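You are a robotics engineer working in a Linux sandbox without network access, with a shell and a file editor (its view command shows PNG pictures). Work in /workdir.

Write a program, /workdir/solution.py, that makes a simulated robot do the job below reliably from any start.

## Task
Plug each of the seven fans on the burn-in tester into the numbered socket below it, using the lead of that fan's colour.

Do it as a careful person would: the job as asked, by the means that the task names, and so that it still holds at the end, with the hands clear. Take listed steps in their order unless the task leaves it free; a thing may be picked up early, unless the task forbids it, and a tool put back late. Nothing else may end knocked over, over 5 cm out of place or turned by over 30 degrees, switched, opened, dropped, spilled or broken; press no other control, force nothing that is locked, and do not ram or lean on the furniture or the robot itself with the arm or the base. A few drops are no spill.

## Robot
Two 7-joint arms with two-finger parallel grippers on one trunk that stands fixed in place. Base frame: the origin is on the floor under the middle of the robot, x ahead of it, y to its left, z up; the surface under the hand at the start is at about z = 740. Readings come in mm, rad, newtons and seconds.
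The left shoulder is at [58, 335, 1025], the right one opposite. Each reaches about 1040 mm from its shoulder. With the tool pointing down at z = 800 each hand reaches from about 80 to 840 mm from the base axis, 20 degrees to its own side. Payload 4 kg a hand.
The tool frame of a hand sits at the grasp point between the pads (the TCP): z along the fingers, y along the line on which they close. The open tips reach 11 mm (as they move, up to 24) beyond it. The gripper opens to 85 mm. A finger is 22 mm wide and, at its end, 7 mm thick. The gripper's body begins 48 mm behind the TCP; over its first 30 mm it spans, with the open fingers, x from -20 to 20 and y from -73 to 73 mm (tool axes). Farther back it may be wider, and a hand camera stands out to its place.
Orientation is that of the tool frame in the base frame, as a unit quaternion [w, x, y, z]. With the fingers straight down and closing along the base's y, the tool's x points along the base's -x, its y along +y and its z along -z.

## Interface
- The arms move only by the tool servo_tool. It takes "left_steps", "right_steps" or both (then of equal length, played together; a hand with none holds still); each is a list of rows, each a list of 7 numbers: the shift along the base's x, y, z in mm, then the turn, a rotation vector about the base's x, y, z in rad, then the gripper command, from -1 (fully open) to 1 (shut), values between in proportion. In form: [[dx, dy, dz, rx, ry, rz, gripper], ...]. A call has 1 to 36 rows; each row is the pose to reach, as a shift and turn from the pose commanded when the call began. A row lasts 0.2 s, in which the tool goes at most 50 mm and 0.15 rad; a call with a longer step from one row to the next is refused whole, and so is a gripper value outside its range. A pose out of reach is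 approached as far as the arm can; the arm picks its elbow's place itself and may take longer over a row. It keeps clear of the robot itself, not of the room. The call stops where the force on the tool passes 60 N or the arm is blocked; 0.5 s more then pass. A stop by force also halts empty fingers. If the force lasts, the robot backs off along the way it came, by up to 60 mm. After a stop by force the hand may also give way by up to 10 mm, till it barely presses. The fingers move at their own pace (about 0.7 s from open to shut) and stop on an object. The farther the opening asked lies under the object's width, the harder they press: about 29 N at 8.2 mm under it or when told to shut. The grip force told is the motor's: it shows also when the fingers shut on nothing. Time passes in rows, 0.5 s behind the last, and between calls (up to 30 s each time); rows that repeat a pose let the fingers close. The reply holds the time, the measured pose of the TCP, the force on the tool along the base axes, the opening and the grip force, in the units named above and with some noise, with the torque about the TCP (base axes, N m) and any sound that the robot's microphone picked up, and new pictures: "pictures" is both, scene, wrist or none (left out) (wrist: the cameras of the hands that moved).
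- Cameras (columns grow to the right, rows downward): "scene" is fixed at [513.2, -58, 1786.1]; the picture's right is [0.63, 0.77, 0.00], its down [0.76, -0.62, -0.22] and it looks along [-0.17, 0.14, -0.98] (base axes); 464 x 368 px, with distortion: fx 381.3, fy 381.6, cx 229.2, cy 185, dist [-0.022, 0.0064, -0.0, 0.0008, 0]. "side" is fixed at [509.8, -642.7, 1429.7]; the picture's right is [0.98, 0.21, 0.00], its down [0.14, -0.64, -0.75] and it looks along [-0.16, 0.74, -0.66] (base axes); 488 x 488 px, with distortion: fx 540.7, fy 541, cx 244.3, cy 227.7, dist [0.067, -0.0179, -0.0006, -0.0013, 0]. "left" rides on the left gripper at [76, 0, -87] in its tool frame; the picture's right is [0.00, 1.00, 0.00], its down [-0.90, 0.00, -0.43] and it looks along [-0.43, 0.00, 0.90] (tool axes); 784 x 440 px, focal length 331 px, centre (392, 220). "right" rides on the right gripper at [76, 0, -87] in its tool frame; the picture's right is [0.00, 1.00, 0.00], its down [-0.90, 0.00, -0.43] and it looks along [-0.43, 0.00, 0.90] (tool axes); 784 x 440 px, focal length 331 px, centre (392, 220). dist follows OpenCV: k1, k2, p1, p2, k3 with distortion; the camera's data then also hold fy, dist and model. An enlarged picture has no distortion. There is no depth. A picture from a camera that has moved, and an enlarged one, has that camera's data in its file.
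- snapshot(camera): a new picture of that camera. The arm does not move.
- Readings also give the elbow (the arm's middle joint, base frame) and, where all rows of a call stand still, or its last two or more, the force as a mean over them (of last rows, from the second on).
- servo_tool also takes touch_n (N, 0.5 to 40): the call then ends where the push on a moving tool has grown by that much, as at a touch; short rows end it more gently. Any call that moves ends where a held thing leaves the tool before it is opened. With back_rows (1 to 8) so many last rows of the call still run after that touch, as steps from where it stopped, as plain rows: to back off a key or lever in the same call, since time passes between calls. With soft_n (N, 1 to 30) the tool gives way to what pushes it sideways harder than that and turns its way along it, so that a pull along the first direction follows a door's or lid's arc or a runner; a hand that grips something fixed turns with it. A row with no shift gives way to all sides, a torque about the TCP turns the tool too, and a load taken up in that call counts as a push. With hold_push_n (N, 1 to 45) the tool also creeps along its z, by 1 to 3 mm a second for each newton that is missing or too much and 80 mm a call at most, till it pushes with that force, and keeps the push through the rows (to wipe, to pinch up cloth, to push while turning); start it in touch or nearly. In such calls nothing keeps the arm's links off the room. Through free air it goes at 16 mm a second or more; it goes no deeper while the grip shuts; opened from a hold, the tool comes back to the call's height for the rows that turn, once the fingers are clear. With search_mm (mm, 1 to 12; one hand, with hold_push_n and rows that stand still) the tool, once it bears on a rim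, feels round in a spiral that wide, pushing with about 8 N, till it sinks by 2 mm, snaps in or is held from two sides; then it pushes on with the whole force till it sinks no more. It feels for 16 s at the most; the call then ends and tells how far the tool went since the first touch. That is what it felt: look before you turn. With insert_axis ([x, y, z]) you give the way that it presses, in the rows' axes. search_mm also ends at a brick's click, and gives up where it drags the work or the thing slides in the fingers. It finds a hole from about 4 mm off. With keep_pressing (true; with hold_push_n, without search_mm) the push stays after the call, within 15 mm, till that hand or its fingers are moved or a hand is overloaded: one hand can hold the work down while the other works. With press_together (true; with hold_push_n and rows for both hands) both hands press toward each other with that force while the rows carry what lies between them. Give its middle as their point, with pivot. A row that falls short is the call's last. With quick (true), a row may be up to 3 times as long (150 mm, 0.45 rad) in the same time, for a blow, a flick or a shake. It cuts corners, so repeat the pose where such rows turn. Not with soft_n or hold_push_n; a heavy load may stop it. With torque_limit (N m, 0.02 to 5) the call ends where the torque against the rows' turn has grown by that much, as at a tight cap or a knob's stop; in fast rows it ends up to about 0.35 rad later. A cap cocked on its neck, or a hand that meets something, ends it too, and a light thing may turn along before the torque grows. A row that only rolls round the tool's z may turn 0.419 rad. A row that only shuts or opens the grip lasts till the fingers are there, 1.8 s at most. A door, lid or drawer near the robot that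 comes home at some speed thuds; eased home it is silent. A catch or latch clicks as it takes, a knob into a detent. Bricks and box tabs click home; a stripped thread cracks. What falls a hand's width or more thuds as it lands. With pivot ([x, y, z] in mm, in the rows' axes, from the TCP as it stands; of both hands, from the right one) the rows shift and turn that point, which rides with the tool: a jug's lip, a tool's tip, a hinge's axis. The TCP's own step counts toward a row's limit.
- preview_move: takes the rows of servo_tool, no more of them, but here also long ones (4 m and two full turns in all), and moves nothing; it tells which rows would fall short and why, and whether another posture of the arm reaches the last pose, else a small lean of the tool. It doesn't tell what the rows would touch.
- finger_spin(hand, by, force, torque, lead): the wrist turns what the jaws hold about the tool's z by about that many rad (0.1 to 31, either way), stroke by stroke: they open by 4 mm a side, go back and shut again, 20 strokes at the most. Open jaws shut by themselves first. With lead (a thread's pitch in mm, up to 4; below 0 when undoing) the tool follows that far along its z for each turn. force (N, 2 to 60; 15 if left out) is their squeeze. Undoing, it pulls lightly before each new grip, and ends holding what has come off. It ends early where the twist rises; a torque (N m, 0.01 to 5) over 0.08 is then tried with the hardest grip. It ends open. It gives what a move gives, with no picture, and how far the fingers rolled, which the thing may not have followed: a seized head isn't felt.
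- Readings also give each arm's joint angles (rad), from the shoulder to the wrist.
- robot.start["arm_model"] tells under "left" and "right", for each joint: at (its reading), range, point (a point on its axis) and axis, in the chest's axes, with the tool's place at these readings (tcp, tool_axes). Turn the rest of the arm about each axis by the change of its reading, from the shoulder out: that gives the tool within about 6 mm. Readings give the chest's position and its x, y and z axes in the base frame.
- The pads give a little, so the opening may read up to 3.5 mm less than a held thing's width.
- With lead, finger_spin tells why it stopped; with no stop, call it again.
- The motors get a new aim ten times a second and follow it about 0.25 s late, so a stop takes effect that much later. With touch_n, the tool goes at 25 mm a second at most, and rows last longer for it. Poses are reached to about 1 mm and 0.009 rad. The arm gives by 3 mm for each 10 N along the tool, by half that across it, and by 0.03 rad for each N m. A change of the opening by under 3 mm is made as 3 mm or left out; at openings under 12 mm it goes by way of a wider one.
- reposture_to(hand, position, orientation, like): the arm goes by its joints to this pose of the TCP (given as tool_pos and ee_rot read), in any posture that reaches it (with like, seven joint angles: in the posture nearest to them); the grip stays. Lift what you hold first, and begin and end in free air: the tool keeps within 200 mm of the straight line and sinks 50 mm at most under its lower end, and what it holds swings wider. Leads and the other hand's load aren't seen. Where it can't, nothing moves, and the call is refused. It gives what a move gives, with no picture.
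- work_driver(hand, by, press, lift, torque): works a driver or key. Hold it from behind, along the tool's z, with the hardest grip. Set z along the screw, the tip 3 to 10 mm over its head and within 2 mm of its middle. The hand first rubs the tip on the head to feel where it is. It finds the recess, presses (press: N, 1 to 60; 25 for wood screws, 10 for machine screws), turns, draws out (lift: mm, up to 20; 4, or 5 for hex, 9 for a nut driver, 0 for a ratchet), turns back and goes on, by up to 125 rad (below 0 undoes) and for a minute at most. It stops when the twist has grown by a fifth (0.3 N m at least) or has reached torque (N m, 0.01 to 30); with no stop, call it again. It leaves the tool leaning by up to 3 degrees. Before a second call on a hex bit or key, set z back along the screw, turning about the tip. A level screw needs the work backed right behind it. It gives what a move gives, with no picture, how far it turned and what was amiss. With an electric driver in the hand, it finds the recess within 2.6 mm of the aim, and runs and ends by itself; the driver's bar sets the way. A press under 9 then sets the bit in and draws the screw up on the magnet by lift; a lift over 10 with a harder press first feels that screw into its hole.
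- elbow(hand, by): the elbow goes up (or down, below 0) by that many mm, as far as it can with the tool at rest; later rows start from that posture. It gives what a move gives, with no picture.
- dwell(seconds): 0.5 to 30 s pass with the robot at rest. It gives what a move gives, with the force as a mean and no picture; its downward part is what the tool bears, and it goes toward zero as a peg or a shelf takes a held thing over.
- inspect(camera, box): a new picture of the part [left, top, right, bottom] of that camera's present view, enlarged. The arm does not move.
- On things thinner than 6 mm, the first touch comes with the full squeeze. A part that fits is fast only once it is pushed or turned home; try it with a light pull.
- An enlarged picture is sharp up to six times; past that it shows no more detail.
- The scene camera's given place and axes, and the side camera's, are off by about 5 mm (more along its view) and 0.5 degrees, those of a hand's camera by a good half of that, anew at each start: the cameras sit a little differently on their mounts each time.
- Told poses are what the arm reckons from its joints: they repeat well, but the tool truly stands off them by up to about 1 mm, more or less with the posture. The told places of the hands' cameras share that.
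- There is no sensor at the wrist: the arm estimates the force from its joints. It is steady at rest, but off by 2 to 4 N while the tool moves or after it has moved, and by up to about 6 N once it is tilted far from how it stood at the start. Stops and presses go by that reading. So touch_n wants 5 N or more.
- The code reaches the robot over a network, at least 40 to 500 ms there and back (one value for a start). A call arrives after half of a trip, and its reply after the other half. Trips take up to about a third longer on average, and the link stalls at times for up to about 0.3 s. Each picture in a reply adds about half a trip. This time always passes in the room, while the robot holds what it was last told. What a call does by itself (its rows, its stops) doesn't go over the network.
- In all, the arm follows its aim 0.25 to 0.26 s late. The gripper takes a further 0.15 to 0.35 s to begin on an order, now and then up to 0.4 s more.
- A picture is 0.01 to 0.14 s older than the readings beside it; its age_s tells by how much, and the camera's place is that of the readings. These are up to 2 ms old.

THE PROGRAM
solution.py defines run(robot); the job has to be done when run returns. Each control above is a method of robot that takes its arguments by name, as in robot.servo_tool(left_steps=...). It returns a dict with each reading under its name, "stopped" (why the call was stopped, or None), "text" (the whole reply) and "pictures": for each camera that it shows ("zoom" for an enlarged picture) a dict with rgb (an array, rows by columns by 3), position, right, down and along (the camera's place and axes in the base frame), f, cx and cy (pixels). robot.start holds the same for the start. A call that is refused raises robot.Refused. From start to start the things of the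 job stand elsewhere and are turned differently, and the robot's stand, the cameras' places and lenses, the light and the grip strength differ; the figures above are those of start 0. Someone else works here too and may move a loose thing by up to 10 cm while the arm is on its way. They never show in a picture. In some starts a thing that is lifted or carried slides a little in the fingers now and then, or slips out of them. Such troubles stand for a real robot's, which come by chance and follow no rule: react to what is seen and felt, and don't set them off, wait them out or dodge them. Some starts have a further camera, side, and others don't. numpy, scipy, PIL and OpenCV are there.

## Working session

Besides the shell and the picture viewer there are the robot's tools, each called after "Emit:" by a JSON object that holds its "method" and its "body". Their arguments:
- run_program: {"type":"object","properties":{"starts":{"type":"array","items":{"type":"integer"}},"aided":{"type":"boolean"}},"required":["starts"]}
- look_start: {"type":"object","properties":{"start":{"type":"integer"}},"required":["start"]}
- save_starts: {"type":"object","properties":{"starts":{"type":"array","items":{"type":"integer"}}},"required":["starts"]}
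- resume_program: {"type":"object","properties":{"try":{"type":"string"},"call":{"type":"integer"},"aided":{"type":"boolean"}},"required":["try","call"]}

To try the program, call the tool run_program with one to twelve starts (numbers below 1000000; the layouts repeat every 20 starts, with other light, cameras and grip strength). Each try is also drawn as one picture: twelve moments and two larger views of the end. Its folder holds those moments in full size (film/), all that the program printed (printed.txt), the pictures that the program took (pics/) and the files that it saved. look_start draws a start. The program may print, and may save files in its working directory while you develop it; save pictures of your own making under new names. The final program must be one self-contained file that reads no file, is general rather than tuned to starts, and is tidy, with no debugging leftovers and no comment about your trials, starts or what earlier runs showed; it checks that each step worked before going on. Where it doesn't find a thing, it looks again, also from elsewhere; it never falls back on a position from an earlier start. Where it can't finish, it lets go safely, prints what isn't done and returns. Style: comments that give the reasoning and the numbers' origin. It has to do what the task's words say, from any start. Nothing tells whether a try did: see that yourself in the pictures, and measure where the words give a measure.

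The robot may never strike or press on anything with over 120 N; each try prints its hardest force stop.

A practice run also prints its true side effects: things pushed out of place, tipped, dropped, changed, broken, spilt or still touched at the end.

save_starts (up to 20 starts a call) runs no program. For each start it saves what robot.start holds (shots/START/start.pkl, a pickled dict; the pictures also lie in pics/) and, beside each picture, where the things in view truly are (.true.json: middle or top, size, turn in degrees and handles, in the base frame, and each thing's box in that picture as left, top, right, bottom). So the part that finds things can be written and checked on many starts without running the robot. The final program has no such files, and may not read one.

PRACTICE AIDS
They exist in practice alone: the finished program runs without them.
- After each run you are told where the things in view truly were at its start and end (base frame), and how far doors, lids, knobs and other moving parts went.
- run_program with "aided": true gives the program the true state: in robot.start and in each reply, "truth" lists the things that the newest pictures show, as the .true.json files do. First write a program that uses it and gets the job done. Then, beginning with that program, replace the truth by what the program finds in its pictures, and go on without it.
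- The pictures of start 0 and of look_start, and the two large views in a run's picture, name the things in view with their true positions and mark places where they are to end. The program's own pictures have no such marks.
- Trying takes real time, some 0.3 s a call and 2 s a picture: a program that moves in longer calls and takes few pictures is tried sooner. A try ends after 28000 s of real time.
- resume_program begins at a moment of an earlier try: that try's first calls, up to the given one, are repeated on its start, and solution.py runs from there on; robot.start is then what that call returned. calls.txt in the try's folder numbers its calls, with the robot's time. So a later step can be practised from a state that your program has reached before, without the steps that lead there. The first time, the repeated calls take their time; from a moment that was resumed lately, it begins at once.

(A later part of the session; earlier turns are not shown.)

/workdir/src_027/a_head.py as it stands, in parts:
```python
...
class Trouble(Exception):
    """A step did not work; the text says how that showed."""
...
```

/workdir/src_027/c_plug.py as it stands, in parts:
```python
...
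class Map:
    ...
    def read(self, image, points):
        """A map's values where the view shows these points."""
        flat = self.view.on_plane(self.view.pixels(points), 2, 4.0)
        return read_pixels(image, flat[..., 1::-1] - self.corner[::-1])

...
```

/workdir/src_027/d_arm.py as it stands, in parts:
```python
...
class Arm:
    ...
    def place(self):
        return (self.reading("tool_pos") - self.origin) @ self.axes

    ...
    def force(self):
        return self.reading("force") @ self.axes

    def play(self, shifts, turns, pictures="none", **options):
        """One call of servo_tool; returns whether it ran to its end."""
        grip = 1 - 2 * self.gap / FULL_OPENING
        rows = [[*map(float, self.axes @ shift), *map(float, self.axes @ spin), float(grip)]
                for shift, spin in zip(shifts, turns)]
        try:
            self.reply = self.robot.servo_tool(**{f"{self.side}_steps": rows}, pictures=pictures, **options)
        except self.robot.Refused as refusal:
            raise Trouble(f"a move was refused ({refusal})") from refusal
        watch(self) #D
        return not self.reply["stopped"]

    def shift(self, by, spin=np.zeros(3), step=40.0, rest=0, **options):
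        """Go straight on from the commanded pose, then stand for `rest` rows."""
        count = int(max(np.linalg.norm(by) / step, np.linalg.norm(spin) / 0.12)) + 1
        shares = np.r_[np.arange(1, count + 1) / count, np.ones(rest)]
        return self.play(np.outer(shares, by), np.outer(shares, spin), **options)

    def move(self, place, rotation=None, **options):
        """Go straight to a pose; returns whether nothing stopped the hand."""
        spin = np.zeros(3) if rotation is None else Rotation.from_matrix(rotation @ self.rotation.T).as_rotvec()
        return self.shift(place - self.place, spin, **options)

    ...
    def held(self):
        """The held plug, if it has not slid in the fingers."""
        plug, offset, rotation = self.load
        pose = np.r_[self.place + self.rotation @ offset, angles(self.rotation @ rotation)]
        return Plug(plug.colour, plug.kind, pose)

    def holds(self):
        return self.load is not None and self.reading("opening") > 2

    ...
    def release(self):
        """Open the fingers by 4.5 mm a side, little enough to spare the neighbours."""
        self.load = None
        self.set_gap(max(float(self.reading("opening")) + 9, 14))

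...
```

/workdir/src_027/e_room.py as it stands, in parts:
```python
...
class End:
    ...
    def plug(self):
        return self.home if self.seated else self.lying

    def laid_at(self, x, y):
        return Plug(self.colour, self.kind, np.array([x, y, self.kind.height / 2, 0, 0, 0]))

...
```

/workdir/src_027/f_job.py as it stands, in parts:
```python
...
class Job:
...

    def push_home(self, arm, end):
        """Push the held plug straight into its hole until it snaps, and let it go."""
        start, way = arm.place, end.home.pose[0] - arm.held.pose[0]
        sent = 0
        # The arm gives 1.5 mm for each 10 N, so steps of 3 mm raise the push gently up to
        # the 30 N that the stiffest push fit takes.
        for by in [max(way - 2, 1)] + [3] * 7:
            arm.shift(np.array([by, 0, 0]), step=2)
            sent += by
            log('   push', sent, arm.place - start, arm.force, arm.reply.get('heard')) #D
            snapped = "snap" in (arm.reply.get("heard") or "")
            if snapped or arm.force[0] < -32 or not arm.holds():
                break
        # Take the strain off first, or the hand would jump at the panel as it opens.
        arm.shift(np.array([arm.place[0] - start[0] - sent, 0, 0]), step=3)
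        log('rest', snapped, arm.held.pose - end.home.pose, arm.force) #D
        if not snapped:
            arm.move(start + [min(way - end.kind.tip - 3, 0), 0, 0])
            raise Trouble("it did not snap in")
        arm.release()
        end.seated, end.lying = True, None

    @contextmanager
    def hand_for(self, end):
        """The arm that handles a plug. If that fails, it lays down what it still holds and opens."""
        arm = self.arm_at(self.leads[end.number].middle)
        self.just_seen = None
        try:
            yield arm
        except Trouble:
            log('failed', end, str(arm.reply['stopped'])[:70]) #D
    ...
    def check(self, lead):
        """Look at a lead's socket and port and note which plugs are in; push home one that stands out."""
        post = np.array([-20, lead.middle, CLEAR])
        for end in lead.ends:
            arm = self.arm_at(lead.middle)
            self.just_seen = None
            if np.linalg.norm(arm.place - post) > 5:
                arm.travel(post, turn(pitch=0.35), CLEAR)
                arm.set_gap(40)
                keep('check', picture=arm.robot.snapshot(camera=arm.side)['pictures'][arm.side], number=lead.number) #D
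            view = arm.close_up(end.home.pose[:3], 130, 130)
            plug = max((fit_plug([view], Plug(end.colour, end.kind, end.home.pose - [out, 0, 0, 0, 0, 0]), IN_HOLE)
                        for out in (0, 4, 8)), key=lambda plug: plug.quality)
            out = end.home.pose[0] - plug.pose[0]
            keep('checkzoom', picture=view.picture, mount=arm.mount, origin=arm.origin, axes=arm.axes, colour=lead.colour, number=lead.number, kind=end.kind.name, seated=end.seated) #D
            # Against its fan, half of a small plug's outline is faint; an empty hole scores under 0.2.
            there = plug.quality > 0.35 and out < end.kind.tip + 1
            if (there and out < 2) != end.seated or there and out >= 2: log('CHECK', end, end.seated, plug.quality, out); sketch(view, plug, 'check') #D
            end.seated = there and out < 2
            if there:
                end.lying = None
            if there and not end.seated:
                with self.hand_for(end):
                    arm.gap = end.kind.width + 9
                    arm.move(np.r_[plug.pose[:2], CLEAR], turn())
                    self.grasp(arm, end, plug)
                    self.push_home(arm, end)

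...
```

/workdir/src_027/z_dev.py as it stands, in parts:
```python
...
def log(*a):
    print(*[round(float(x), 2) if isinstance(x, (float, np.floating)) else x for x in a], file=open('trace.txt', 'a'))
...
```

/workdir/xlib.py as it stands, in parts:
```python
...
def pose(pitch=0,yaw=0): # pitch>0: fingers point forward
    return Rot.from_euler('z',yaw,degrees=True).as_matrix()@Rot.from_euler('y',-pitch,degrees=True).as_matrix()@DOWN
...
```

Emit:
{"method": "resume_program", "body": {"try": "027_start34", "call": 453}}

```text
start 34: the program ran to its end; ended at 771 s after 2 calls; force stops 0; side effects: bi lead white c is still touched; picture: runs/028_start34/film.png
truly, at the start (base frame, mm): test lead middle [288.0, 398.0, 742.0]; wide plug middle [366.0, 389.0, 744.0], turned -112.0 degrees; small plug middle [351.0, 352.0, 744.0], turned -112.0 degrees; test lead middle [362.0, 318.0, 742.0]; wide plug middle [442.0, 322.0, 744.0], turned -105.0 degrees; small plug middle [431.0, 284.0, 744.0], turned -105.0 degrees; test lead middle [342.0, 226.0, 742.0]; wide plug middle [419.0, 241.0, 744.0], turned -93.0 degrees; small plug middle [417.0, 201.0, 744.0], turned -93.0 degrees; test lead middle [331.0, 131.0, 742.0]; wide plug middle [407.0, 150.0, 744.0], turned -91.0 degrees; small plug middle [406.0, 110.0, 744.0], turned -91.0 degrees; test lead middle [304.0, 37.0, 742.0]; wide plug middle [374.0, 73.0, 744.0], turned -77.0 degrees; small plug middle [382.0, 34.0, 744.0], turned -77.0 degrees; test lead middle [343.0, -32.0, 742.0]
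truly, at the end (base frame, mm): test lead middle [430.0, 352.0, 797.0]; wide plug middle [474.0, 390.0, 770.0], turned -90.0 degrees; small plug middle [524.0, 350.0, 822.0], turned -90.0 degrees; test lead middle [431.0, 269.0, 797.0]; wide plug middle [474.0, 310.0, 770.0], turned -90.0 degrees; small plug middle [524.0, 270.0, 822.0], turned -90.0 degrees; test lead middle [429.0, 193.0, 797.0]; wide plug middle [474.0, 230.0, 770.0], turned -90.0 degrees; small plug middle [524.0, 190.0, 822.0], turned -90.0 degrees; test lead middle [430.0, 112.0, 797.0]; wide plug middle [474.0, 150.0, 770.0], turned -90.0 degrees; small plug middle [524.0, 110.0, 822.0], turned -90.0 degrees; test lead middle [429.0, 32.0, 797.0]; wide plug middle [474.0, 70.0, 770.0], turned -90.0 degrees; small plug middle [524.0, 30.0, 822.0], turned -90.0 degrees; test lead middle [428.0, -38.0, 800.0]
start 763.7 [515.0, -47.4, 841.8] [-6.6, -2.7, 3.2] 12.3 None None
search 770.1 [522.8, -49.7, 843.5] [1.0, -2.1, 0.5] 12.3 snap stopped in row 3 (right hand): it sank and bears again, or is held from two sides; the commanded pose is now the measured one
time: 770.1
left_tool_pos: [449.8, 429.9, 1009.6]
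left_ee_rot: [0.002, 0.001, 1.0, 0.001]
left_force: [-0.5, -1.7, -1.5]
left_mean force: [-0.23, -1.92, -0.76]
left_wrist_torque: [0.22, 0.05, 0.07]
left_opening: 21.6
left_grasp_force: 0.1
left_joint angles: [-1.075, 0.576, -1.312, 1.653, -2.571, -1.358, -0.321]
left_elbow: [157.8, 531.9, 1381.0]
right_tool_pos: [522.8, -49.7, 843.5]
right_ee_rot: [-0.038, -0.009, 0.999, 0.004]
right_force: [1.0, -2.1, 0.5]
right_mean force: [-9.44, -1.45, 0.83]
right_wrist_torque: [0.17, 0.09, -0.16]
right_opening: 12.3
right_grasp_force: 30.3
right_joint angles: [0.101, 0.955, -0.855, 1.344, -2.482, -1.203, -0.983]
right_elbow: [400.1, -303.0, 1272.0]
right joints allow a turn about the tool's z of: [2.443, -4.363]
the right tool went since the first touch: [8.0, -2.5, 2.1]
chest position: [-0.0, 0.0, 1024.9]
chest axes: [[1.0, 0.0, 0.0], [0.0, 1.0, 0.0], [0.0, 0.0, 1.0]]
heard: snap
stopped in row 3 (right hand): it sank and bears again, or is held from two sides; the commanded pose is now the measured one
after 771.3 [522.8, -49.7, 843.5] [0.6, -2.2, 1.1] 12.3 None None
```

```bash
cd /workdir && python - <<'E'
p='src/f_job.py'; t=open(p).read()
old=t[t.index("    def push_home(self, arm, end):"):t.index("    @contextmanager")]
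new='''    def push_home(self, arm, end):
        """Push the held plug straight into its hole until it snaps, and let it go."""
        start, way = arm.place, end.home.pose[0] - arm.held.pose[0]
        outside = start + [min(way - end.kind.tip - 3, 0), 0, 0]
        sent = 0
        # The arm gives 1.5 mm for each 10 N, so steps of 3 mm raise the push gently.
        # These plugs snap in at about 15 N; one that bears over 20 is on the rim.
        for by in [max(way - 2, 1)] + [3] * 5:
            arm.shift(np.array([by, 0, 0]), step=2)
            sent += by
            log('   push', sent, arm.place - start, arm.force, arm.reply.get('heard')) #D
            snapped = arm.heard("snap")
            if snapped or arm.force[0] < -20 or not arm.holds():
                break
        # Take the strain off first, or the hand would jump at the panel as it opens.
        arm.shift(np.array([arm.place[0] - start[0] - sent, 0, 0]), step=3)
        log('rest', snapped, arm.held.pose - end.home.pose, arm.force) #D
        if not snapped and arm.holds():
            # Draw back and feel for the hole.
            arm.move(outside)
            arm.shift(np.zeros(3), rest=2, hold_push_n=25, search_mm=3, insert_axis=arm.axes[:, 0].tolist())
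            snapped = arm.heard("snap")
            log('SEARCH', snapped, arm.held.pose - end.home.pose, arm.force, arm.reply['time'], arm.reply['stopped']) #D
        if not snapped:
            arm.move(outside)
            raise Trouble("it did not snap in")
        arm.release()
        end.seated, end.lying = True, None

'''
t=t.replace(old,new); open(p,'w').write(t)
p='src/d_arm.py'; t=open(p).read()
t=t.replace('''    def play(self, shifts''','''    def heard(self, sound):
        return sound in (self.reply.get("heard") or "")

    def play(self, shifts''')
open(p,'w').write(t)
E
python build.py
cat >> solution.py <<'E'

_rng = np.random.default_rng(5)
_ph = Job.push_home
def _bad(self, arm, end):
    a = _rng.uniform(0, 2*np.pi); r = _rng.uniform(1.3, 2.8)
    log('FAULT aim', np.array([r*np.cos(a), r*np.sin(a)]))
    arm.shift(np.array([0, r*np.cos(a), r*np.sin(a)]), rest=1)
    _ph(self, arm, end)
Job.push_home = _bad
E
```

```text
1348 lines
```

Emit:
{"method": "run_program", "body": {"starts": [34,2,7]}}

```text
start 34: the program ran to its end; ended at 1020 s after 626 calls; force stops 0; side effects: none; picture: runs/029_start34/film.png
truly, at the start (base frame, mm): test lead middle [288.0, 398.0, 742.0]; wide plug middle [366.0, 389.0, 744.0], turned -112.0 degrees; small plug middle [351.0, 352.0, 744.0], turned -112.0 degrees; test lead middle [362.0, 318.0, 742.0]; wide plug middle [442.0, 322.0, 744.0], turned -105.0 degrees; small plug middle [431.0, 284.0, 744.0], turned -105.0 degrees; test lead middle [342.0, 226.0, 742.0]; wide plug middle [419.0, 241.0, 744.0], turned -93.0 degrees; small plug middle [417.0, 201.0, 744.0], turned -93.0 degrees; test lead middle [331.0, 131.0, 742.0]; wide plug middle [407.0, 150.0, 744.0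], turned -91.0 degrees; small plug middle [406.0, 110.0, 744.0], turned -91.0 degrees; test lead middle [304.0, 37.0, 742.0]; wide plug middle [374.0, 73.0, 744.0], turned -77.0 degrees; small plug middle [382.0, 34.0, 744.0], turned -77.0 degrees; test lead middle [343.0, -32.0, 742.0]
truly, at the end (base frame, mm): test lead middle [430.0, 352.0, 800.0]; wide plug middle [474.0, 390.0, 771.0], turned -90.0 degrees; small plug middle [524.0, 350.0, 822.0], turned -90.0 degrees; test lead middle [431.0, 270.0, 799.0]; wide plug middle [474.0, 310.0, 771.0], turned -90.0 degrees; small plug middle [524.0, 270.0, 822.0], turned -90.0 degrees; test lead middle [428.0, 193.0, 801.0]; wide plug middle [474.0, 230.0, 771.0], turned -90.0 degrees; small plug middle [523.0, 190.0, 823.0], turned -90.0 degrees; test lead middle [430.0, 113.0, 799.0]; wide plug middle [474.0, 150.0, 771.0], turned -90.0 degrees; small plug middle [524.0, 110.0, 822.0], turned -90.0 degrees; test lead middle [429.0, 33.0, 799.0]; wide plug middle [474.0, 70.0, 771.0], turned -90.0 degrees; small plug middle [524.0, 30.0, 822.0], turned -90.0 degrees; test lead middle [428.0, -38.0, 796.0]
Trouble with the orange lead: it did not snap in.
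Trouble with the white lead: it did not snap in.
Trouble with the pink lead: it did not snap in.
All seven fans are plugged in.

start 2: the program ran to its end; ended at 1126 s after 715 calls; force stops 0; side effects: none; picture: runs/029_start2/film.png
truly, at the start (base frame, mm): test lead middle [493.0, 320.0, 742.0]; wide plug middle [572.0, 328.0, 744.0], turned -100.0 degrees; small plug middle [565.0, 288.0, 744.0], turned -100.0 degrees; test lead middle [498.0, 198.0, 742.0]; wide plug middle [574.0, 216.0, 744.0], turned -92.0 degrees; small plug middle [573.0, 176.0, 744.0], turned -92.0 degrees; test lead middle [527.0, 119.0, 742.0]; wide plug middle [603.0, 144.0, 744.0], turned -87.0 degrees; small plug middle [605.0, 104.0, 744.0], turned -87.0 degrees; test lead middle [511.0, 66.0, 742.0]; wide plug middle [590.0, 66.0, 744.0], turned -105.0 degrees; small plug middle [580.0, 27.0, 744.0], turned -105.0 degrees; test lead middle [450.0, -63.0, 742.0]; wide plug middle [525.0, -38.0, 744.0], turned -86.0 degrees; small plug middle [527.0, -78.0, 744.0], turned -86.0 degrees; test lead middle [511.0, -108.0, 742.0]
truly, at the end (base frame, mm): test lead middle [580.0, 252.0, 799.0]; wide plug middle [624.0, 290.0, 770.0], turned -90.0 degrees; small plug middle [673.0, 250.0, 823.0], turned -90.0 degrees; test lead middle [580.0, 172.0, 800.0]; wide plug middle [624.0, 210.0, 770.0], turned -90.0 degrees; small plug middle [674.0, 170.0, 822.0], turned -90.0 degrees; test lead middle [579.0, 92.0, 797.0]; wide plug middle [624.0, 130.0, 770.0], turned -90.0 degrees; small plug middle [674.0, 90.0, 822.0], turned -90.0 degrees; test lead middle [580.0, 12.0, 796.0]; wide plug middle [624.0, 50.0, 770.0], turned -90.0 degrees;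 small plug middle [674.0, 10.0, 822.0], turned -90.0 degrees; test lead middle [579.0, -67.0, 797.0]; wide plug middle [624.0, -30.0, 770.0], turned -90.0 degrees; small plug middle [674.0, -70.0, 822.0], turned -90.0 degrees; test lead middle [581.0, -151.0, 799.0]
Trouble with the purple lead: it did not snap in.
Trouble with the green lead: it did not snap in.
Trouble with the yellow lead: it did not snap in.
Trouble with the yellow lead: it did not snap in.
Trouble with the yellow lead: it did not snap in.
All seven fans are plugged in.

start 7: the program ran to its end; ended at 1048 s after 658 calls; force stops 0; side effects: none; picture: runs/029_start7/film.png
truly, at the start (base frame, mm): test lead middle [393.0, 230.0, 742.0]; wide plug middle [443.0, 292.0, 744.0], turned -53.0 degrees; small plug middle [466.0, 260.0, 744.0], turned -54.0 degrees; test lead middle [375.0, 189.0, 744.0]; wide plug middle [450.0, 211.0, 745.0], turned -89.0 degrees; small plug middle [452.0, 170.0, 744.0], turned -90.0 degrees; test lead middle [396.0, 126.0, 742.0]; wide plug middle [475.0, 133.0, 744.0], turned -100.0 degrees; small plug middle [468.0, 93.0, 744.0], turned -100.0 degrees; test lead middle [374.0, 46.0, 742.0]; wide plug middle [453.0, 45.0, 744.0], turned -106.0 degrees; small plug middle [441.0, 7.0, 744.0], turned -106.0 degrees; test lead middle [372.0, -46.0, 742.0]; wide plug middle [450.0, -37.0, 744.0], turned -98.0 degrees; small plug middle [445.0, -76.0, 744.0], turned -98.0 degrees; test lead middle [351.0, -119.0, 742.0]
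truly, at the end (base frame, mm): test lead middle [480.0, 253.0, 801.0]; wide plug middle [524.0, 290.0, 771.0], turned -90.0 degrees; small plug middle [573.0, 250.0, 823.0], turned -90.0 degrees; test lead middle [480.0, 172.0, 798.0]; wide plug middle [524.0, 210.0, 770.0], turned -90.0 degrees; small plug middle [573.0, 170.0, 823.0], turned -89.0 degrees; test lead middle [479.0, 93.0, 799.0]; wide plug middle [524.0, 130.0, 771.0], turned -90.0 degrees; small plug middle [574.0, 90.0, 822.0], turned -90.0 degrees; test lead middle [480.0, 13.0, 799.0]; wide plug middle [524.0, 50.0, 770.0], turned -90.0 degrees; small plug middle [574.0, 10.0, 823.0], turned -90.0 degrees; test lead middle [479.0, -67.0, 798.0]; wide plug middle [524.0, -30.0, 770.0], turned -90.0 degrees; small plug middle [574.0, -70.0, 822.0], turned -90.0 degrees; test lead middle [480.0, -147.0, 798.0]
Trouble with the orange lead: it did not snap in.
Trouble with the white lead: it did not snap in.
Trouble with the purple lead: it did not snap in.
Trouble with the yellow lead: it did not snap in.
Trouble with the blue lead: it did not snap in.
All seven fans are plugged in.
```

```bash
cd /workdir && grep -h "FAULT\|SEARCH\|^rest\|CHECK" runs/029_start{34,2,7}/trace.txt | sed 's/  */ /g' | cut -c1-190 | awk '/FAULT/{printf "\n"} {printf "%s | ", $0}' | grep SEARCH | sed 's/stopped in row . (\(left\|right\) hand)://; s/; the commanded.*//' | cut -c1-300
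```

```text
FAULT aim [ 0.85 -2.36] | rest False [-9.58 1.71 -2.8 -0. -0. 0. ] [-1.2 0.5 -1.6] | SEARCH False [-3.75 -0.28 2.38 -0.02 -0.16 -0.01] [-0.4 -1. -0.9] 391.9  it sank and bears again, or is held from two sides
FAULT aim [1.77 0.62] | rest False [-9.33 2.08 0.61 0. 0.01 -0. ] [-1.6 -0.19 0.4 ] | SEARCH False [-3.91 -0.71 2.98 0. -0.12 0. ] [-1.71 -1.69 -0.1 ] 467.3  it sank and bears again, or is held from two sides
FAULT aim [2.67 0.84] | rest False [-9.46 2.23 0.07 -0. 0. -0. ] [-1.7 -3.5 -1.4] | SEARCH True [-0.46 0.07 2.92 -0.01 -0.12 0. ] [-1.9 -0.9 -2.3] 548.4  it sank and bears again, or is held from two sides
FAULT aim [-0.95 -1.35] | rest False [-8.72 -1.05 -1.21 0. 0. 0. ] [-0.4 0.1 -1.8] | SEARCH True [-0.12 0.21 1.57 -0. -0.09 -0. ] [-1.7 -1.6 -1.5] 584.3  it sank and bears again, or is held from two sides
FAULT aim [-2.53 1.1 ] | rest False [-9.33 -2.41 1.4 0.01 -0. 0.01] [-1.8 -1.9 -2. ] | SEARCH True [-0.41 0.28 2.49 0. -0.11 0.01] [-0.3 -1.1 -0.7] 618.7  it sank and bears again, or is held from two sides
FAULT aim [ 2.05 -1.54] | rest False [-9.54 2.6 -1.86 0. -0. -0. ] [-3.4 -2.1 -2.5] | SEARCH True [-0.44 -0.12 1.17 -0. -0.07 -0. ] [-1.4 -2.3 -0.9] 653.4  it sank and bears again, or is held from two sides
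FAULT aim [-1.59 1.28] | rest False [-9.31 -2. 0.45 0. -0. 0.01] [-2.3 -2.5 -1.9] | SEARCH False [-4.91 0.07 4.3 -0.01 -0.16 -0. ] [-1.1 -2.5 -2.6] 694.8  it sank and bears again, or is held from two sides
FAULT aim [-0.62 -1.25] | rest False [-9.22 -1.23 -1.62 0. -0. -0.01] [-3.9 -2.5 -0.6] | SEARCH True [-0.23 0.11 1.89 -0. -0.08 0.01] [-2.4 -1.9 -0.5] 741.4  it sank and bears again, or is held from two sides
FAULT aim [-1.12 -2.35] | rest False [-6.28 -1.24 -3.39 -0. 0. -0. ] [-2. -1.8 -2.4] | SEARCH True [ 0.4 -0.14 4.21 -0. -0.17 0.01] [-2.6 -1.4 -3. ] 846.8  it sank and bears again, or is held from two sides
FAULT aim [ 0.85 -2.36] | rest False [-8.54 1.06 -2.82 0. -0. 0. ] [-2.7 1.8 -2.3] | SEARCH True [ 0.6 -0.37 1.46 0. -0.11 0.01] [-1. 1.4 -2. ] 384.5  it sank and bears again, or is held from two sides
FAULT aim [1.77 0.62] | rest False [-8.86 2.19 1.49 0. -0. -0.01] [-0.6 2.9 -1. ] | SEARCH False [-0.87 -0.23 4.03 0. -0.17 -0. ] [-0.4 2.7 -0.7] 450.6  it sank and bears again, or is held from two sides
FAULT aim [2.67 0.84] | rest False [-9.1 3.32 0.27 0. 0. 0. ] [-0.9 2.5 -2.2] | SEARCH False [-0.33 -0.35 4.06 0.01 -0.17 -0.01] [-2.2 0.9 -2.4] 530.1  it sank and bears again, or is held from two sides
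FAULT aim [-2.53 1.1 ] | rest False [-8.84 -3.39 0.98 0. -0. 0. ] [-2.6 0.89 0. ] | SEARCH False [ 0.21 0.09 3.55 -0. -0.17 -0. ] [-2.5 -0.61 0.3 ] 616.9  it sank and bears again, or is held from two sides
FAULT aim [ 2.05 -1.54] | rest False [-8.38 1.06 -1.26 -0. -0. -0. ] [ 0.2 -2. 1.3] | SEARCH False [-4.46 -0.16 0.86 -0. -0.07 -0.02] [1.8 0.3 1.5] 678.0  it sank and bears again, or is held from two sides
FAULT aim [-1.6 -0.58] | rest False [-9.03 -2.1 -1.44 -0.01 -0.01 0.01] [-1. -0. -0.1] | SEARCH False [-0.65 -0.2 1.88 0. -0.17 0. ] [-1.51 2.3 0. ] 795.5  it sank and bears again, or is held from two sides
FAULT aim [-1.12 -2.35] | rest False [-6.47 -0.96 -2.03 -0. -0.01 0. ] [-0.5 -1.4 0.8] | SEARCH True [-0.01 1.28 2.1 -0. -0.17 -0. ] [ 0.6 1.6 -0.4] 889.3  it sank and bears again, or is held from two sides
FAULT aim [0.38 2.62] | rest False [-5.54 0.56 3.41 -0. -0. 0. ] [-1.8 -1. -1.1] | SEARCH True [ 1.32 -0.13 1.1 -0.01 -0.17 -0.01] [-0. 1.7 0.4] 929.4  it sank and bears again, or is held from two sides
FAULT aim [ 0.85 -2.36] | rest False [-8.09 0.68 -1.31 0. 0. 0. ] [-2. 1.1 0.3] | SEARCH False [-1. 0.17 2.94 -0.01 -0.17 -0.01] [-3.1 0.2 -1.4] 308.1  it sank and bears again, or is held from two sides
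FAULT aim [1.77 0.62] | rest False [-8.63 1.54 0.82 -0.01 0. -0. ] [-3. 0.3 -2.9] | SEARCH False [-0.41 0.23 3.83 -0.01 -0.17 -0.01] [-2.6 0.3 -2.1] 382.1  it sank and bears again, or is held from two sides
FAULT aim [2.67 0.84] | rest False [-8.62 2.82 0.89 -0. -0. -0. ] [-3.9 0.9 -1.3] | SEARCH False [-0.67 0.02 2.61 0. -0.16 -0. ] [-3. 0.3 -0.7] 460.6  it sank and bears again, or is held from two sides
FAULT aim [ 2.05 -1.54] | rest False [-9.06 2.25 -1.58 -0.01 -0.01 -0. ] [-5.3 0.51 -2.7 ] | SEARCH False [-0.32 -0.4 3.82 0. -0.18 0.01] [-3.7 2.01 0.5 ] 575.9  it sank and bears again, or is held from two sides
FAULT aim [-1.59 1.28] | rest False [-9.06 -1.86 1.21 0. -0. 0. ] [-4.5 1.21 -2.6 ] | SEARCH True [ 0.02 -0.02 1.99 -0. -0.11 0.01] [-0.8 1. -1.9] 636.8  it sank and bears again, or is held from two sides
FAULT aim [-1.6 -0.58] | rest False [-7.89 -1.21 -0.93 -0. -0. 0.01] [-3.49 2.91 -2.9 ] | SEARCH True [ 0.52 -0.14 1.9 0. -0.11 0.03] [-0.7 1.5 -3.1] 703.5  it sank and bears again, or is held from two sides
FAULT aim [ 1.02 -0.96] | rest False [-6.23 1. -2.43 -0. -0.01 -0. ] [-4. 2.21 -3.1 ] | SEARCH True [ 0.93 -0.01 2.52 -0. -0.17 -0. ] [-3.4 1.91 -3.2 ] 738.8  it sank and bears again, or is held from two sides
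FAULT aim [-1.12 -2.35] | rest False [-5.55 -0.88 -2.28 -0.01 0. 0. ] [-3.6 1.81 -1.7 ] | SEARCH False [ 0.57 -0.86 3.89 0.02 -0.16 0.06] [-2.5 1.71 -3.4 ] 787.1  it sank and bears again, or is held from two sides
FAULT aim [0.38 2.62] | rest False [-5.48 0.35 3.16 0. 0. 0. ] [-3.8 -0.39 -4. ] | SEARCH True [ 1.67 -0.89 2.59 -0. -0.13 -0. ] [-4.69 2.51 -1.9 ] 841.7  it sank and bears again, or is held from two sides
FAULT aim [-0.34 -1.26] | rest False [-4.47 0.96 -0.48 -0. 0. 0. ] [-2.4 0. 0.2] | SEARCH True [ 2.3 0.06 1.54 0. -0.15 -0.01] [-2.9 1.1 -1.2] 917.1  it sank and bears again, or is held from two sides
```

```bash
cd /workdir && python - <<'E'
p='src/f_job.py'; t=open(p).read()
old=t[t.index("    def push_home(self, arm, end):"):t.index("    @contextmanager")]
new='''    def push(self, arm, end):
        """Push the held plug straight at its hole and ease off; returns whether it snapped in."""
        start, sent = arm.place, 0
        # The arm gives 1.5 mm for each 10 N, so steps of 3 mm raise the push gently: up to the 30 N
        # of the stiffest push fit once the tip is in, but on the rim not so far that the plug slides.
        for by in [max(end.way(arm.held) - 2, 1)] + [3] * 7:
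            arm.shift(np.array([by, 0, 0]), step=2)
            sent += by
            log('   push', sent, arm.place - start, arm.force, arm.reply.get('heard')) #D
            snapped = "snap" in (arm.reply.get("heard") or "")
            limit = 32 if end.way(arm.held) < end.kind.tip - 2 else 18
            if snapped or -arm.force[0] > limit or not arm.holds():
                break
        # Take the strain off, or the hand would jump at the panel as it opens.
        arm.shift(np.array([arm.place[0] - start[0] - sent, 0, 0]), step=3)
        log('rest', snapped, arm.held.pose - end.home.pose, arm.force) #D
        return snapped

    def push_home(self, arm, end):
        """Push the held plug into its hole and let it go."""
        outside = arm.place + [min(end.way(arm.held) - end.kind.tip - 3, 0), 0, 0]
        # The rim guides a plug in from a good millimetre off, so further pushes aim that far aside.
        next_aims = [[0, -1.4, 0], [0, 1.4, 0], [0, 0, -1.4], [0, 0, 1.4]]
        while not self.push(arm, end):
            arm.move(outside)
            if not (next_aims and arm.holds()):
                raise Trouble("it did not snap in")
            arm.shift(np.array(next_aims.pop(0)))
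        arm.release()
        end.seated, end.lying = True, None

'''
t=t.replace(old,new)
t=t.replace("            out = end.home.pose[0] - plug.pose[0]\n","            out = end.way(plug)\n")
open(p,'w').write(t)
p='src/d_arm.py'; t=open(p).read()
t=t.replace('''    def heard(self, sound):
        return sound in (self.reply.get("heard") or "")

''','')
open(p,'w').write(t)
p='src/e_room.py'; t=open(p).read()
t=t.replace('''    def laid_at(self, x, y):''','''    def way(self, plug):
        """How far a plug before or in this hole still has to go."""
        return self.home.pose[0] - plug.pose[0]

    def laid_at(self, x, y):''')
open(p,'w').write(t)
E
python build.py
cat >> solution.py <<'E'

_rng = np.random.default_rng(5)
_ph = Job.push_home
def _bad(self, arm, end):
    a = _rng.uniform(0, 2*np.pi); r = _rng.uniform(1.2, 2.3)
    log('FAULT aim', np.array([r*np.cos(a), r*np.sin(a)]))
    arm.shift(np.array([0, r*np.cos(a), r*np.sin(a)]), rest=1)
    _ph(self, arm, end)
Job.push_home = _bad
E
```

```text
1351 lines
```

Emit:
{"method": "run_program", "body": {"starts": [34,2,7]}}

```text
start 34: the program ran to its end; ended at 1218 s after 804 calls; force stops 0; side effects: none; picture: runs/030_start34/film.png
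truly, at the start (base frame, mm): test lead middle [288.0, 398.0, 742.0]; wide plug middle [366.0, 389.0, 744.0], turned -112.0 degrees; small plug middle [351.0, 352.0, 744.0], turned -112.0 degrees; test lead middle [362.0, 318.0, 742.0]; wide plug middle [442.0, 322.0, 744.0], turned -105.0 degrees; small plug middle [431.0, 284.0, 744.0], turned -105.0 degrees; test lead middle [342.0, 226.0, 742.0]; wide plug middle [419.0, 241.0, 744.0], turned -93.0 degrees; small plug middle [417.0, 201.0, 744.0], turned -93.0 degrees; test lead middle [331.0, 131.0, 742.0]; wide plug middle [407.0, 150.0, 744.0], turned -91.0 degrees; small plug middle [406.0, 110.0, 744.0], turned -91.0 degrees; test lead middle [304.0, 37.0, 742.0]; wide plug middle [374.0, 73.0, 744.0], turned -77.0 degrees; small plug middle [382.0, 34.0, 744.0], turned -77.0 degrees; test lead middle [343.0, -32.0, 742.0]
truly, at the end (base frame, mm): test lead middle [430.0, 352.0, 797.0]; wide plug middle [474.0, 390.0, 770.0], turned -90.0 degrees; small plug middle [524.0, 350.0, 822.0], turned -90.0 degrees; test lead middle [431.0, 269.0, 797.0]; wide plug middle [474.0, 310.0, 770.0], turned -90.0 degrees; small plug middle [524.0, 270.0, 822.0], turned -90.0 degrees; test lead middle [429.0, 193.0, 797.0]; wide plug middle [474.0, 230.0, 770.0], turned -90.0 degrees; small plug middle [524.0, 190.0, 822.0], turned -90.0 degrees; test lead middle [430.0, 112.0, 797.0]; wide plug middle [474.0, 150.0, 770.0], turned -90.0 degrees; small plug middle [524.0, 110.0, 822.0], turned -90.0 degrees; test lead middle [429.0, 33.0, 798.0]; wide plug middle [474.0, 70.0, 770.0], turned -90.0 degrees; small plug middle [524.0, 30.0, 822.0], turned -90.0 degrees; test lead middle [428.0, -38.0, 795.0]
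Trouble with the green lead: it did not snap in.
Trouble with the purple lead: it did not snap in.
Trouble with the white lead: it did not snap in.
All seven fans are plugged in.

start 2: the program ran to its end; ended at 856 s after 555 calls; force stops 0; side effects: none; picture: runs/030_start2/film.png
truly, at the start (base frame, mm): test lead middle [493.0, 320.0, 742.0]; wide plug middle [572.0, 328.0, 744.0], turned -100.0 degrees; small plug middle [565.0, 288.0, 744.0], turned -100.0 degrees; test lead middle [498.0, 198.0, 742.0]; wide plug middle [574.0, 216.0, 744.0], turned -92.0 degrees; small plug middle [573.0, 176.0, 744.0], turned -92.0 degrees; test lead middle [527.0, 119.0, 742.0]; wide plug middle [603.0, 144.0, 744.0], turned -87.0 degrees; small plug middle [605.0, 104.0, 744.0], turned -87.0 degrees; test lead middle [511.0, 66.0, 742.0]; wide plug middle [590.0, 66.0, 744.0], turned -105.0 degrees; small plug middle [580.0, 27.0, 744.0], turned -105.0 degrees; test lead middle [450.0, -63.0, 742.0]; wide plug middle [525.0, -38.0, 744.0], turned -86.0 degrees; small plug middle [527.0, -78.0, 744.0], turned -86.0 degrees; test lead middle [511.0, -108.0, 742.0]
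truly, at the end (base frame, mm): test lead middle [580.0, 252.0, 797.0]; wide plug middle [624.0, 290.0, 770.0], turned -90.0 degrees; small plug middle [674.0, 250.0, 822.0], turned -90.0 degrees; test lead middle [580.0, 172.0, 797.0]; wide plug middle [624.0, 210.0, 770.0], turned -90.0 degrees; small plug middle [674.0, 170.0, 822.0], turned -90.0 degrees; test lead middle [579.0, 92.0, 798.0]; wide plug middle [624.0, 130.0, 770.0], turned -90.0 degrees; small plug middle [674.0, 90.0, 822.0], turned -90.0 degrees; test lead middle [580.0, 12.0, 797.0]; wide plug middle [624.0, 50.0, 770.0], turned -90.0 degrees; small plug middle [674.0, 10.0, 822.0], turned -90.0 degrees; test lead middle [579.0, -67.0, 797.0]; wide plug middle [624.0, -30.0, 770.0], turned -90.0 degrees; small plug middle [674.0, -70.0, 822.0], turned -90.0 degrees; test lead middle [581.0, -151.0, 797.0]
All seven fans are plugged in.

start 7: the program ran to its end; ended at 1076 s after 759 calls; force stops 0; side effects: none; picture: runs/030_start7/film.png
truly, at the start (base frame, mm): test lead middle [393.0, 230.0, 742.0]; wide plug middle [443.0, 292.0, 744.0], turned -53.0 degrees; small plug middle [466.0, 260.0, 744.0], turned -54.0 degrees; test lead middle [375.0, 189.0, 744.0]; wide plug middle [450.0, 211.0, 745.0], turned -89.0 degrees; small plug middle [452.0, 170.0, 744.0], turned -90.0 degrees; test lead middle [396.0, 126.0, 742.0]; wide plug middle [475.0, 133.0, 744.0], turned -100.0 degrees; small plug middle [468.0, 93.0, 744.0], turned -100.0 degrees; test lead middle [374.0, 46.0, 742.0]; wide plug middle [453.0, 45.0, 744.0], turned -106.0 degrees; small plug middle [441.0, 7.0, 744.0], turned -106.0 degrees; test lead middle [372.0, -46.0, 742.0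]; wide plug middle [450.0, -37.0, 744.0], turned -98.0 degrees; small plug middle [445.0, -76.0, 744.0], turned -98.0 degrees; test lead middle [351.0, -119.0, 742.0]
truly, at the end (base frame, mm): test lead middle [480.0, 252.0, 797.0]; wide plug middle [524.0, 290.0, 770.0], turned -90.0 degrees; small plug middle [574.0, 250.0, 822.0], turned -90.0 degrees; test lead middle [480.0, 173.0, 799.0]; wide plug middle [524.0, 210.0, 770.0], turned -90.0 degrees; small plug middle [574.0, 170.0, 822.0], turned -90.0 degrees; test lead middle [479.0, 92.0, 797.0]; wide plug middle [524.0, 130.0, 770.0], turned -90.0 degrees; small plug middle [574.0, 90.0, 822.0], turned -90.0 degrees; test lead middle [480.0, 12.0, 797.0]; wide plug middle [524.0, 50.0, 770.0], turned -90.0 degrees; small plug middle [574.0, 10.0, 822.0], turned -90.0 degrees; test lead middle [481.0, -67.0, 785.0]; wide plug middle [524.0, -30.0, 770.0], turned -90.0 degrees; small plug middle [574.0, -70.0, 821.0], turned -90.0 degrees; test lead middle [452.0, -75.0, 756.0]
Trouble with the white lead: the fingers met something on their way down.
Trouble with the white lead: the fingers met something on their way down.
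Trouble with the white lead: the right hand did not get to [  -7. -160.   66.].
Trouble with the white lead: the right hand did not get to [  -8. -165.   66.].
Trouble with the white lead: the right hand did not get to [  -5. -156.   66.].
Trouble with the white lead: the right hand did not get to [  -6. -156.   66.].
Trouble with the blue lead: it did not snap in.
Trouble with the white lead: the fingers met something on their way down.
Trouble with the white lead: the fingers met something on their way down.
Trouble with the white lead: the fingers met something on their way down.
Trouble with the white lead: the fingers met something on their way down.
Not plugged in: the wide plug of the white lead; the small plug of the white lead.
```

```bash
cd /workdir && grep -v "^   push\|-> s" runs/030_start7/trace.txt | sed 's/  */ /g' | cut -c1-220 | awk '/===== the wide plug of the orange/{f=1} f' | head -120
```

```text
===== the wide plug of the orange lead MOVE right 226.6
hover 1.0 [ -46.48 -193.85 4.81 0.31 0.02 -0. ] 
grip 0 [-2. 0. 20.75] [ 0.31 -0. -0. ] 26.0 True 6.69 16.95
shut 16.8 [-0.54 0.19 0.1 ] [-0.8 1.3 -1.2]
lay [ -48. -240.] 0.0
look right -90 -257.97 whW(-75,0,-7,q0.87) whS(-101,-15,-23,q0.56) orW(-48,-1,-0,q1.00) orS(-48,4,-6,q1.00)
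look right -90 -187.33 puW(-85,-7,-6,q1.00) puS(-52,3,7,q1.00) whW(-74,0,-8,q0.87) whS(-105,-13,157,q0.73) orW(-48,-1,-1,q1.00) orS(-47,4,-7,q1.00)
===== the small plug of the white lead MOVE right 249.1
hover 0.74 [-105.33 -212.58 4.41 2.74 -0. -0.01] [0.73 0.71 0.72 0.55 0.14 0.01 0.07]
grip 8 [ 7.75 1.98 21.34] [-0.65 -0. 0.01] 23.5 False 26.24 -0.63
shut 12.4 [ 0. -0.42 0.1 ] [ 0.2 -0.3 -0.5]
lay [ -48. -196.] 1.74
look right -90 -177.93 puW(-80,-5,1,q0.80) puS(-52,3,7,q0.82) whW(-14,6,-55,q1.00) whS(-52,5,-64,q0.91) orW(-48,-1,-1,q1.00) orS(-47,4,-6,q1.00)
look right -90 -258.58 whW(-14,6,-56,q0.97) whS(-52,5,-64,q0.89) orW(-48,-1,-1,q1.00) orS(-47,4,-6,q1.00)
link ('white', array([], dtype=float64)) ('orange', array([], dtype=float64))
===== the wide plug of the orange lead right 274.6
hover 1.0 [ -48.28 -240.5 4.77 -0.02 0.01 0. ] 
grip 0 [-2. -0. 20.75] [-0.02 -0. 0. ] 26.0 True 7.6 15.21
shut 17.2 [ 0.01 -0.43 0.35] [ 0.1 -0.3 0. ]
held 1.0 [-0.03 -0.75 -0.17 -0. -0.01 0. ]
FAULT aim [ 0.71 -1.97]
rest False [-8.38 0.9 -1.71 0. 0. -0. ] [-2.9 -0.4 -1. ]
rest True [ 0.08 -0.05 -0.51 0. 0. -0. ] [-3. -0.8 3. ]
look right -90 -174.35 puW(-80,-4,1,q0.82) puS(-52,4,8,q0.82) whW(-14,6,-55,q0.99) whS(-52,5,-64,q0.89) orS(-31,-2,-12,q1.00)
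link ('purple', array([ -96., -97., -97., -98., -98., -99., -99., -100., -100., -101., -101., -118., -117., -117., -116., -116., -115., -115., -114., -114., -114., -113., -113.])) ('white', array([], dtype=float64))
===== the wide plug of the white lead right 310.3
hover 1.0 [ -14.67 -154.13 5.1 -0.9 -0.09 -0.01] 
grip 11 [-16.94 -0.01 20.55] [-0.9 -0. -0.01] 22.0 False -14.22 1.91
touched [ 0.59 -0.41 11.93] [-0.9 0. -0.2]
failed the wide plug of the white lead stopped in row 4 (right hand): the force on the tool changed by as muc
TROUBLE white the fingers met something on their way down
look right -90 -174.63 puW(-80,-4,1,q0.80) puS(-52,4,7,q0.81) whW(-15,6,-54,q0.99) whS(-52,5,-64,q0.89) orS(-32,-1,-13,q1.00)
link ('purple', array([ -97., -97., -98., -98., -99., -99., -100., -100., -101., -101., -102., -118., -118., -117., -117., -116., -116., -115., -115., -115., -114., -114., -113., -113.])) ('white', array([], dtype=float6
===== the wide plug of the white lead right 331.4
hover 1.0 [ -14.65 -154.15 5.13 -0.9 -0.09 -0.01] 
grip 11 [-16.94 -0.01 20.47] [-0.9 -0. -0.01] 22.0 False -14.07 3.35
touched [ 0.41 0.45 11.87] [-0.7 0. -1.1]
failed the wide plug of the white lead stopped in row 3 (right hand): the force on the tool changed by as muc
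TROUBLE white the fingers met something on their way down
look right -90 -100.22 grW(-80,-5,-7,q1.00) grS(-50,4,5,q1.00) puW(-80,-5,2,q0.83) puS(-52,3,7,q0.84) whW(-15,6,-53,q0.99) whS(-52,4,-64,q0.89)
link ('green', array([], dtype=float64)) ('purple', array([], dtype=float64))
===== the wide plug of the purple lead right 351.8
hover 0.84 [-79.95 -84.28 4.71 0.02 0.03 0. ] [0.82 0.8 0.8 0.08 0.03 0.06 0.06]
grip 8 [-6.78 -1.73 20.87] [-0.23 -0. 0. ] 28.0 True 11.07 -0.8
shut 16.8 [ 0.07 0.22 -0.11] [-0.3 0.4 0.3]
held 0.7 [ 0.24 -0.68 1.2 0. -0.04 -0. ]
FAULT aim [-1.51 -0.15]
rest True [-0.92 0.21 0.15 0.01 0. 0. ] [-2.2 4. -1.5]
look right -90 -20.92 yeW(-62,3,-10,q1.00) yeS(-48,4,-1,q1.00) grW(-80,-5,-7,q1.00) grS(-51,4,5,q1.00) puS(-35,-3,-11,q0.90)
link ('yellow', array([], dtype=float64)) ('green', array([], dtype=float64))
===== the wide plug of the green lead right 382.1
hover 1.0 [-79.98 -5.35 4.63 -0.13 0.02 -0. ] 
grip 0 [-2. 0. 20.93] [-0.13 -0. -0. ] 26.0 True 7.11 11.86
shut 16.8 [ 0.89 -0.27 1.01] [-0.6 0.5 -1.3]
held 1.0 [-0.03 -0.68 -0.12 0. -0. 0. ]
FAULT aim [1.53 0.54]
rest True [-0.43 0.51 0.56 0. -0.01 -0. ] [-4.1 -1.9 -0.9]
look right -90 -174.87 puS(-35,-2,-10,q0.91) whW(-9,-7,-101,q0.89) whS(-46,18,-92,q0.88) orS(-32,-1,-12,q0.99)
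===== the small plug of the white lead MOVE right 414.9
hover 0.97 [ -45.35 -179.78 4.43 -1.57 0.08 -0. ] 
grip 0 [ 2.99 -0. 21.1 ] [ 1.57 -0. 0. ] 21.5 False 4.02 11.79
shut 12.8 [0.58 0.07 0.04] [-1.5 -0.3 -1.6]
lay [ -48. -196.] -1.74
look right -90 -181.39 puS(-34,-2,-11,q0.97) whW(-9,-7,-102,q0.93) whS(-50,8,-92,q0.88) orS(-31,-1,-12,q1.00)
===== the wide plug of the white lead right 439.0
failed the wide plug of the white lead stopped in row 2 (right hand): the force on the tool changed by as muc
TROUBLE white the right hand did not get to [ -7. -160. 66.]
look right -90 -179.78 puS(-34,-2,-11,q0.96) whW(-9,-7,-102,q0.93) whS(-50,8,-92,q0.89) orS(-31,-1,-12,q1.00)
===== the wide plug of the white lead right 460.8
failed the wide plug of the white lead stopped in row 3 (right hand): the force on the tool changed by as muc
TROUBLE white the right hand did not get to [ -8. -165. 66.]
look left -90 63.83 blW(-84,1,5,q1.00) blS(-53,2,12,q1.00) yeW(-61,3,-10,q1.00) yeS(-47,4,-1,q1.00) grS(-33,-2,-12,q0.96)
link ('blue', array([], dtype=float64)) ('yellow', array([-166., -166., -165., -165., -164., -164., -163., -163., -162., -162., -161., -161., -160., -160., -159., -159., -158., -158., -157., -157., -156., -156., -155., -
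 -153., -152., -152., -151., -151., -150., -150., -149., -149., -148., -148., -147., -147., -146., -146., -145., -145., -144., -144., -143., -143., -142.]))
===== the wide plug of the yellow lead left 485.2
hover 1.0 [-61.4 82.58 4.74 -0.17 0.01 -0. ] 
grip 0 [-2. 0. 20.83] [-0.17 -0. -0. ] 26.0 True 9.32 13.07
shut 16.8 [0.08 0.11 0.23] [-2.6 0.6 -0.8]
held 1.0 [-0.03 0.22 0.02 0. -0. 0. ]
FAULT aim [-1.05 0.68]
rest True [ 0.28 -0.09 0.42 0. -0. 0.01] [-5.7 2.31 -2.4 ]
look left -90 141.73 piW(-93,4,29,q1.00) piS(-51,4,20,q1.00) blW(-85,1,7,q1.00) blS(-55,1,12,q1.00) yeS(-34,-2,-11,q0.99)
link ('pink', array([], dtype=float64)) ('blue', array([], dtype=float64))
===== the wide plug of the blue lead left 515.2
hover 1.0 [-84.5 160.87 4.79 0.12 0.02 -0. ] 
grip 0 [-2. 0. 20.78] [ 0.12 -0. -0. ] 26.0 True 11.38 3.32
shut 17.2 [ 0.31 0.64 -0.06] [-1.3 0.8 -3.1]
held 1.0 [-0.08 -0.09 -0.28 0. 0. 0. ]
FAULT aim [2.19 0.69]
rest False [-8.73 2.74 0.74 -0.01 -0. 0. ] [-3.5 1.7 -2.8]
rest True [ 0.31 0.03 1.14 -0.01 -0. 0. ] [-1.4 -1. -4.8]
look left -90 223.64 piW(-93,4,29,q1.00) piS(-51,3,20,q1.00) blS(-36,-3,-14,q0.97)
===== the wide plug of the pink lead left 551.9
hover 1.0 [-92.41 243.41 5.14 0.51 0.02 0. ] 
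grip 0 [-2. -0. 20.41] [ 0.51 -0. 0. ] 26.0 True 26.65 18.12
shut 16.8 [-0.28 0.36 0.25] [-0.7 1.2 -0.8]
held 1.0 [ 0.04 0.17 0.44 0. -0.01 -0. ]
FAULT aim [-0.84 -1.19]
rest True [ 0.22 -0.16 0.1 0. -0. 0. ] [-3. 0.7 -0.6]
look right -90 -179.61 puS(-34,-3,-10,q0.95) whW(-8,-8,-103,q0.92) whS(-50,7,-92,q0.89) orS(-31,-2,-12,q1.00)
===== the wide plug of the white lead right 585.6
failed the wide plug of the white lead stopped in row 2 (right hand): the force on the tool changed by as muc
TROUBLE white the right hand did not get to [ -5. -156. 66.]
look right -90 -180.14 puS(-34,-2,-11,q0.96) whW(-9,-8,-102,q0.95) whS(-50,8,-92,q0.89) orS(-32,-1,-12,q1.00)
===== the wide plug of the white lead right 607.5
failed the wide plug of the white lead stopped in row 3 (right hand): the force on the tool changed by as muc
TROUBLE white the right hand did not get to [ -6. -156. 66.]
look left -90 203.49 piS(-31,1,-8,q1.00) blS(-36,-3,-14,q0.96)
===== the small plug of the pink lead left 632.1
hover 1.0 [-30.84 200.73 4.48 -0.13 0.02 -0.01] 
grip 0 [-3. 0. 21.22] [-0.13 -0. -0.01] 21.5 True 7.57 15.47
shut 12.4 [0.83 0.32 0.31] [-2.2 2.4 -3.3]
held 1.0 [ 0.03 0.07 0.15 -0. -0.01 0. ]
FAULT aim [-2.08 0.9 ]
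rest True [ 0.74 -0.45 0.9 0. 0. 0.01] [-2.49 4.7 -2.4 ]
look left -90 116.54 blS(-36,-3,-13,q1.00) yeS(-34,-2,-11,q0.97)
===== the small plug of the blue lead left 662.8
hover 1.0 [-36.1 116.97 4.36 -0.23 0.03 0.01] 
grip 0 [-3. -0. 21.41] [-0.23 -0. 0.01] 21.5 True 8.09 15.75
shut 12.4 [0.05 0.23 0.14] [-2.1 2.5 0.1]
```

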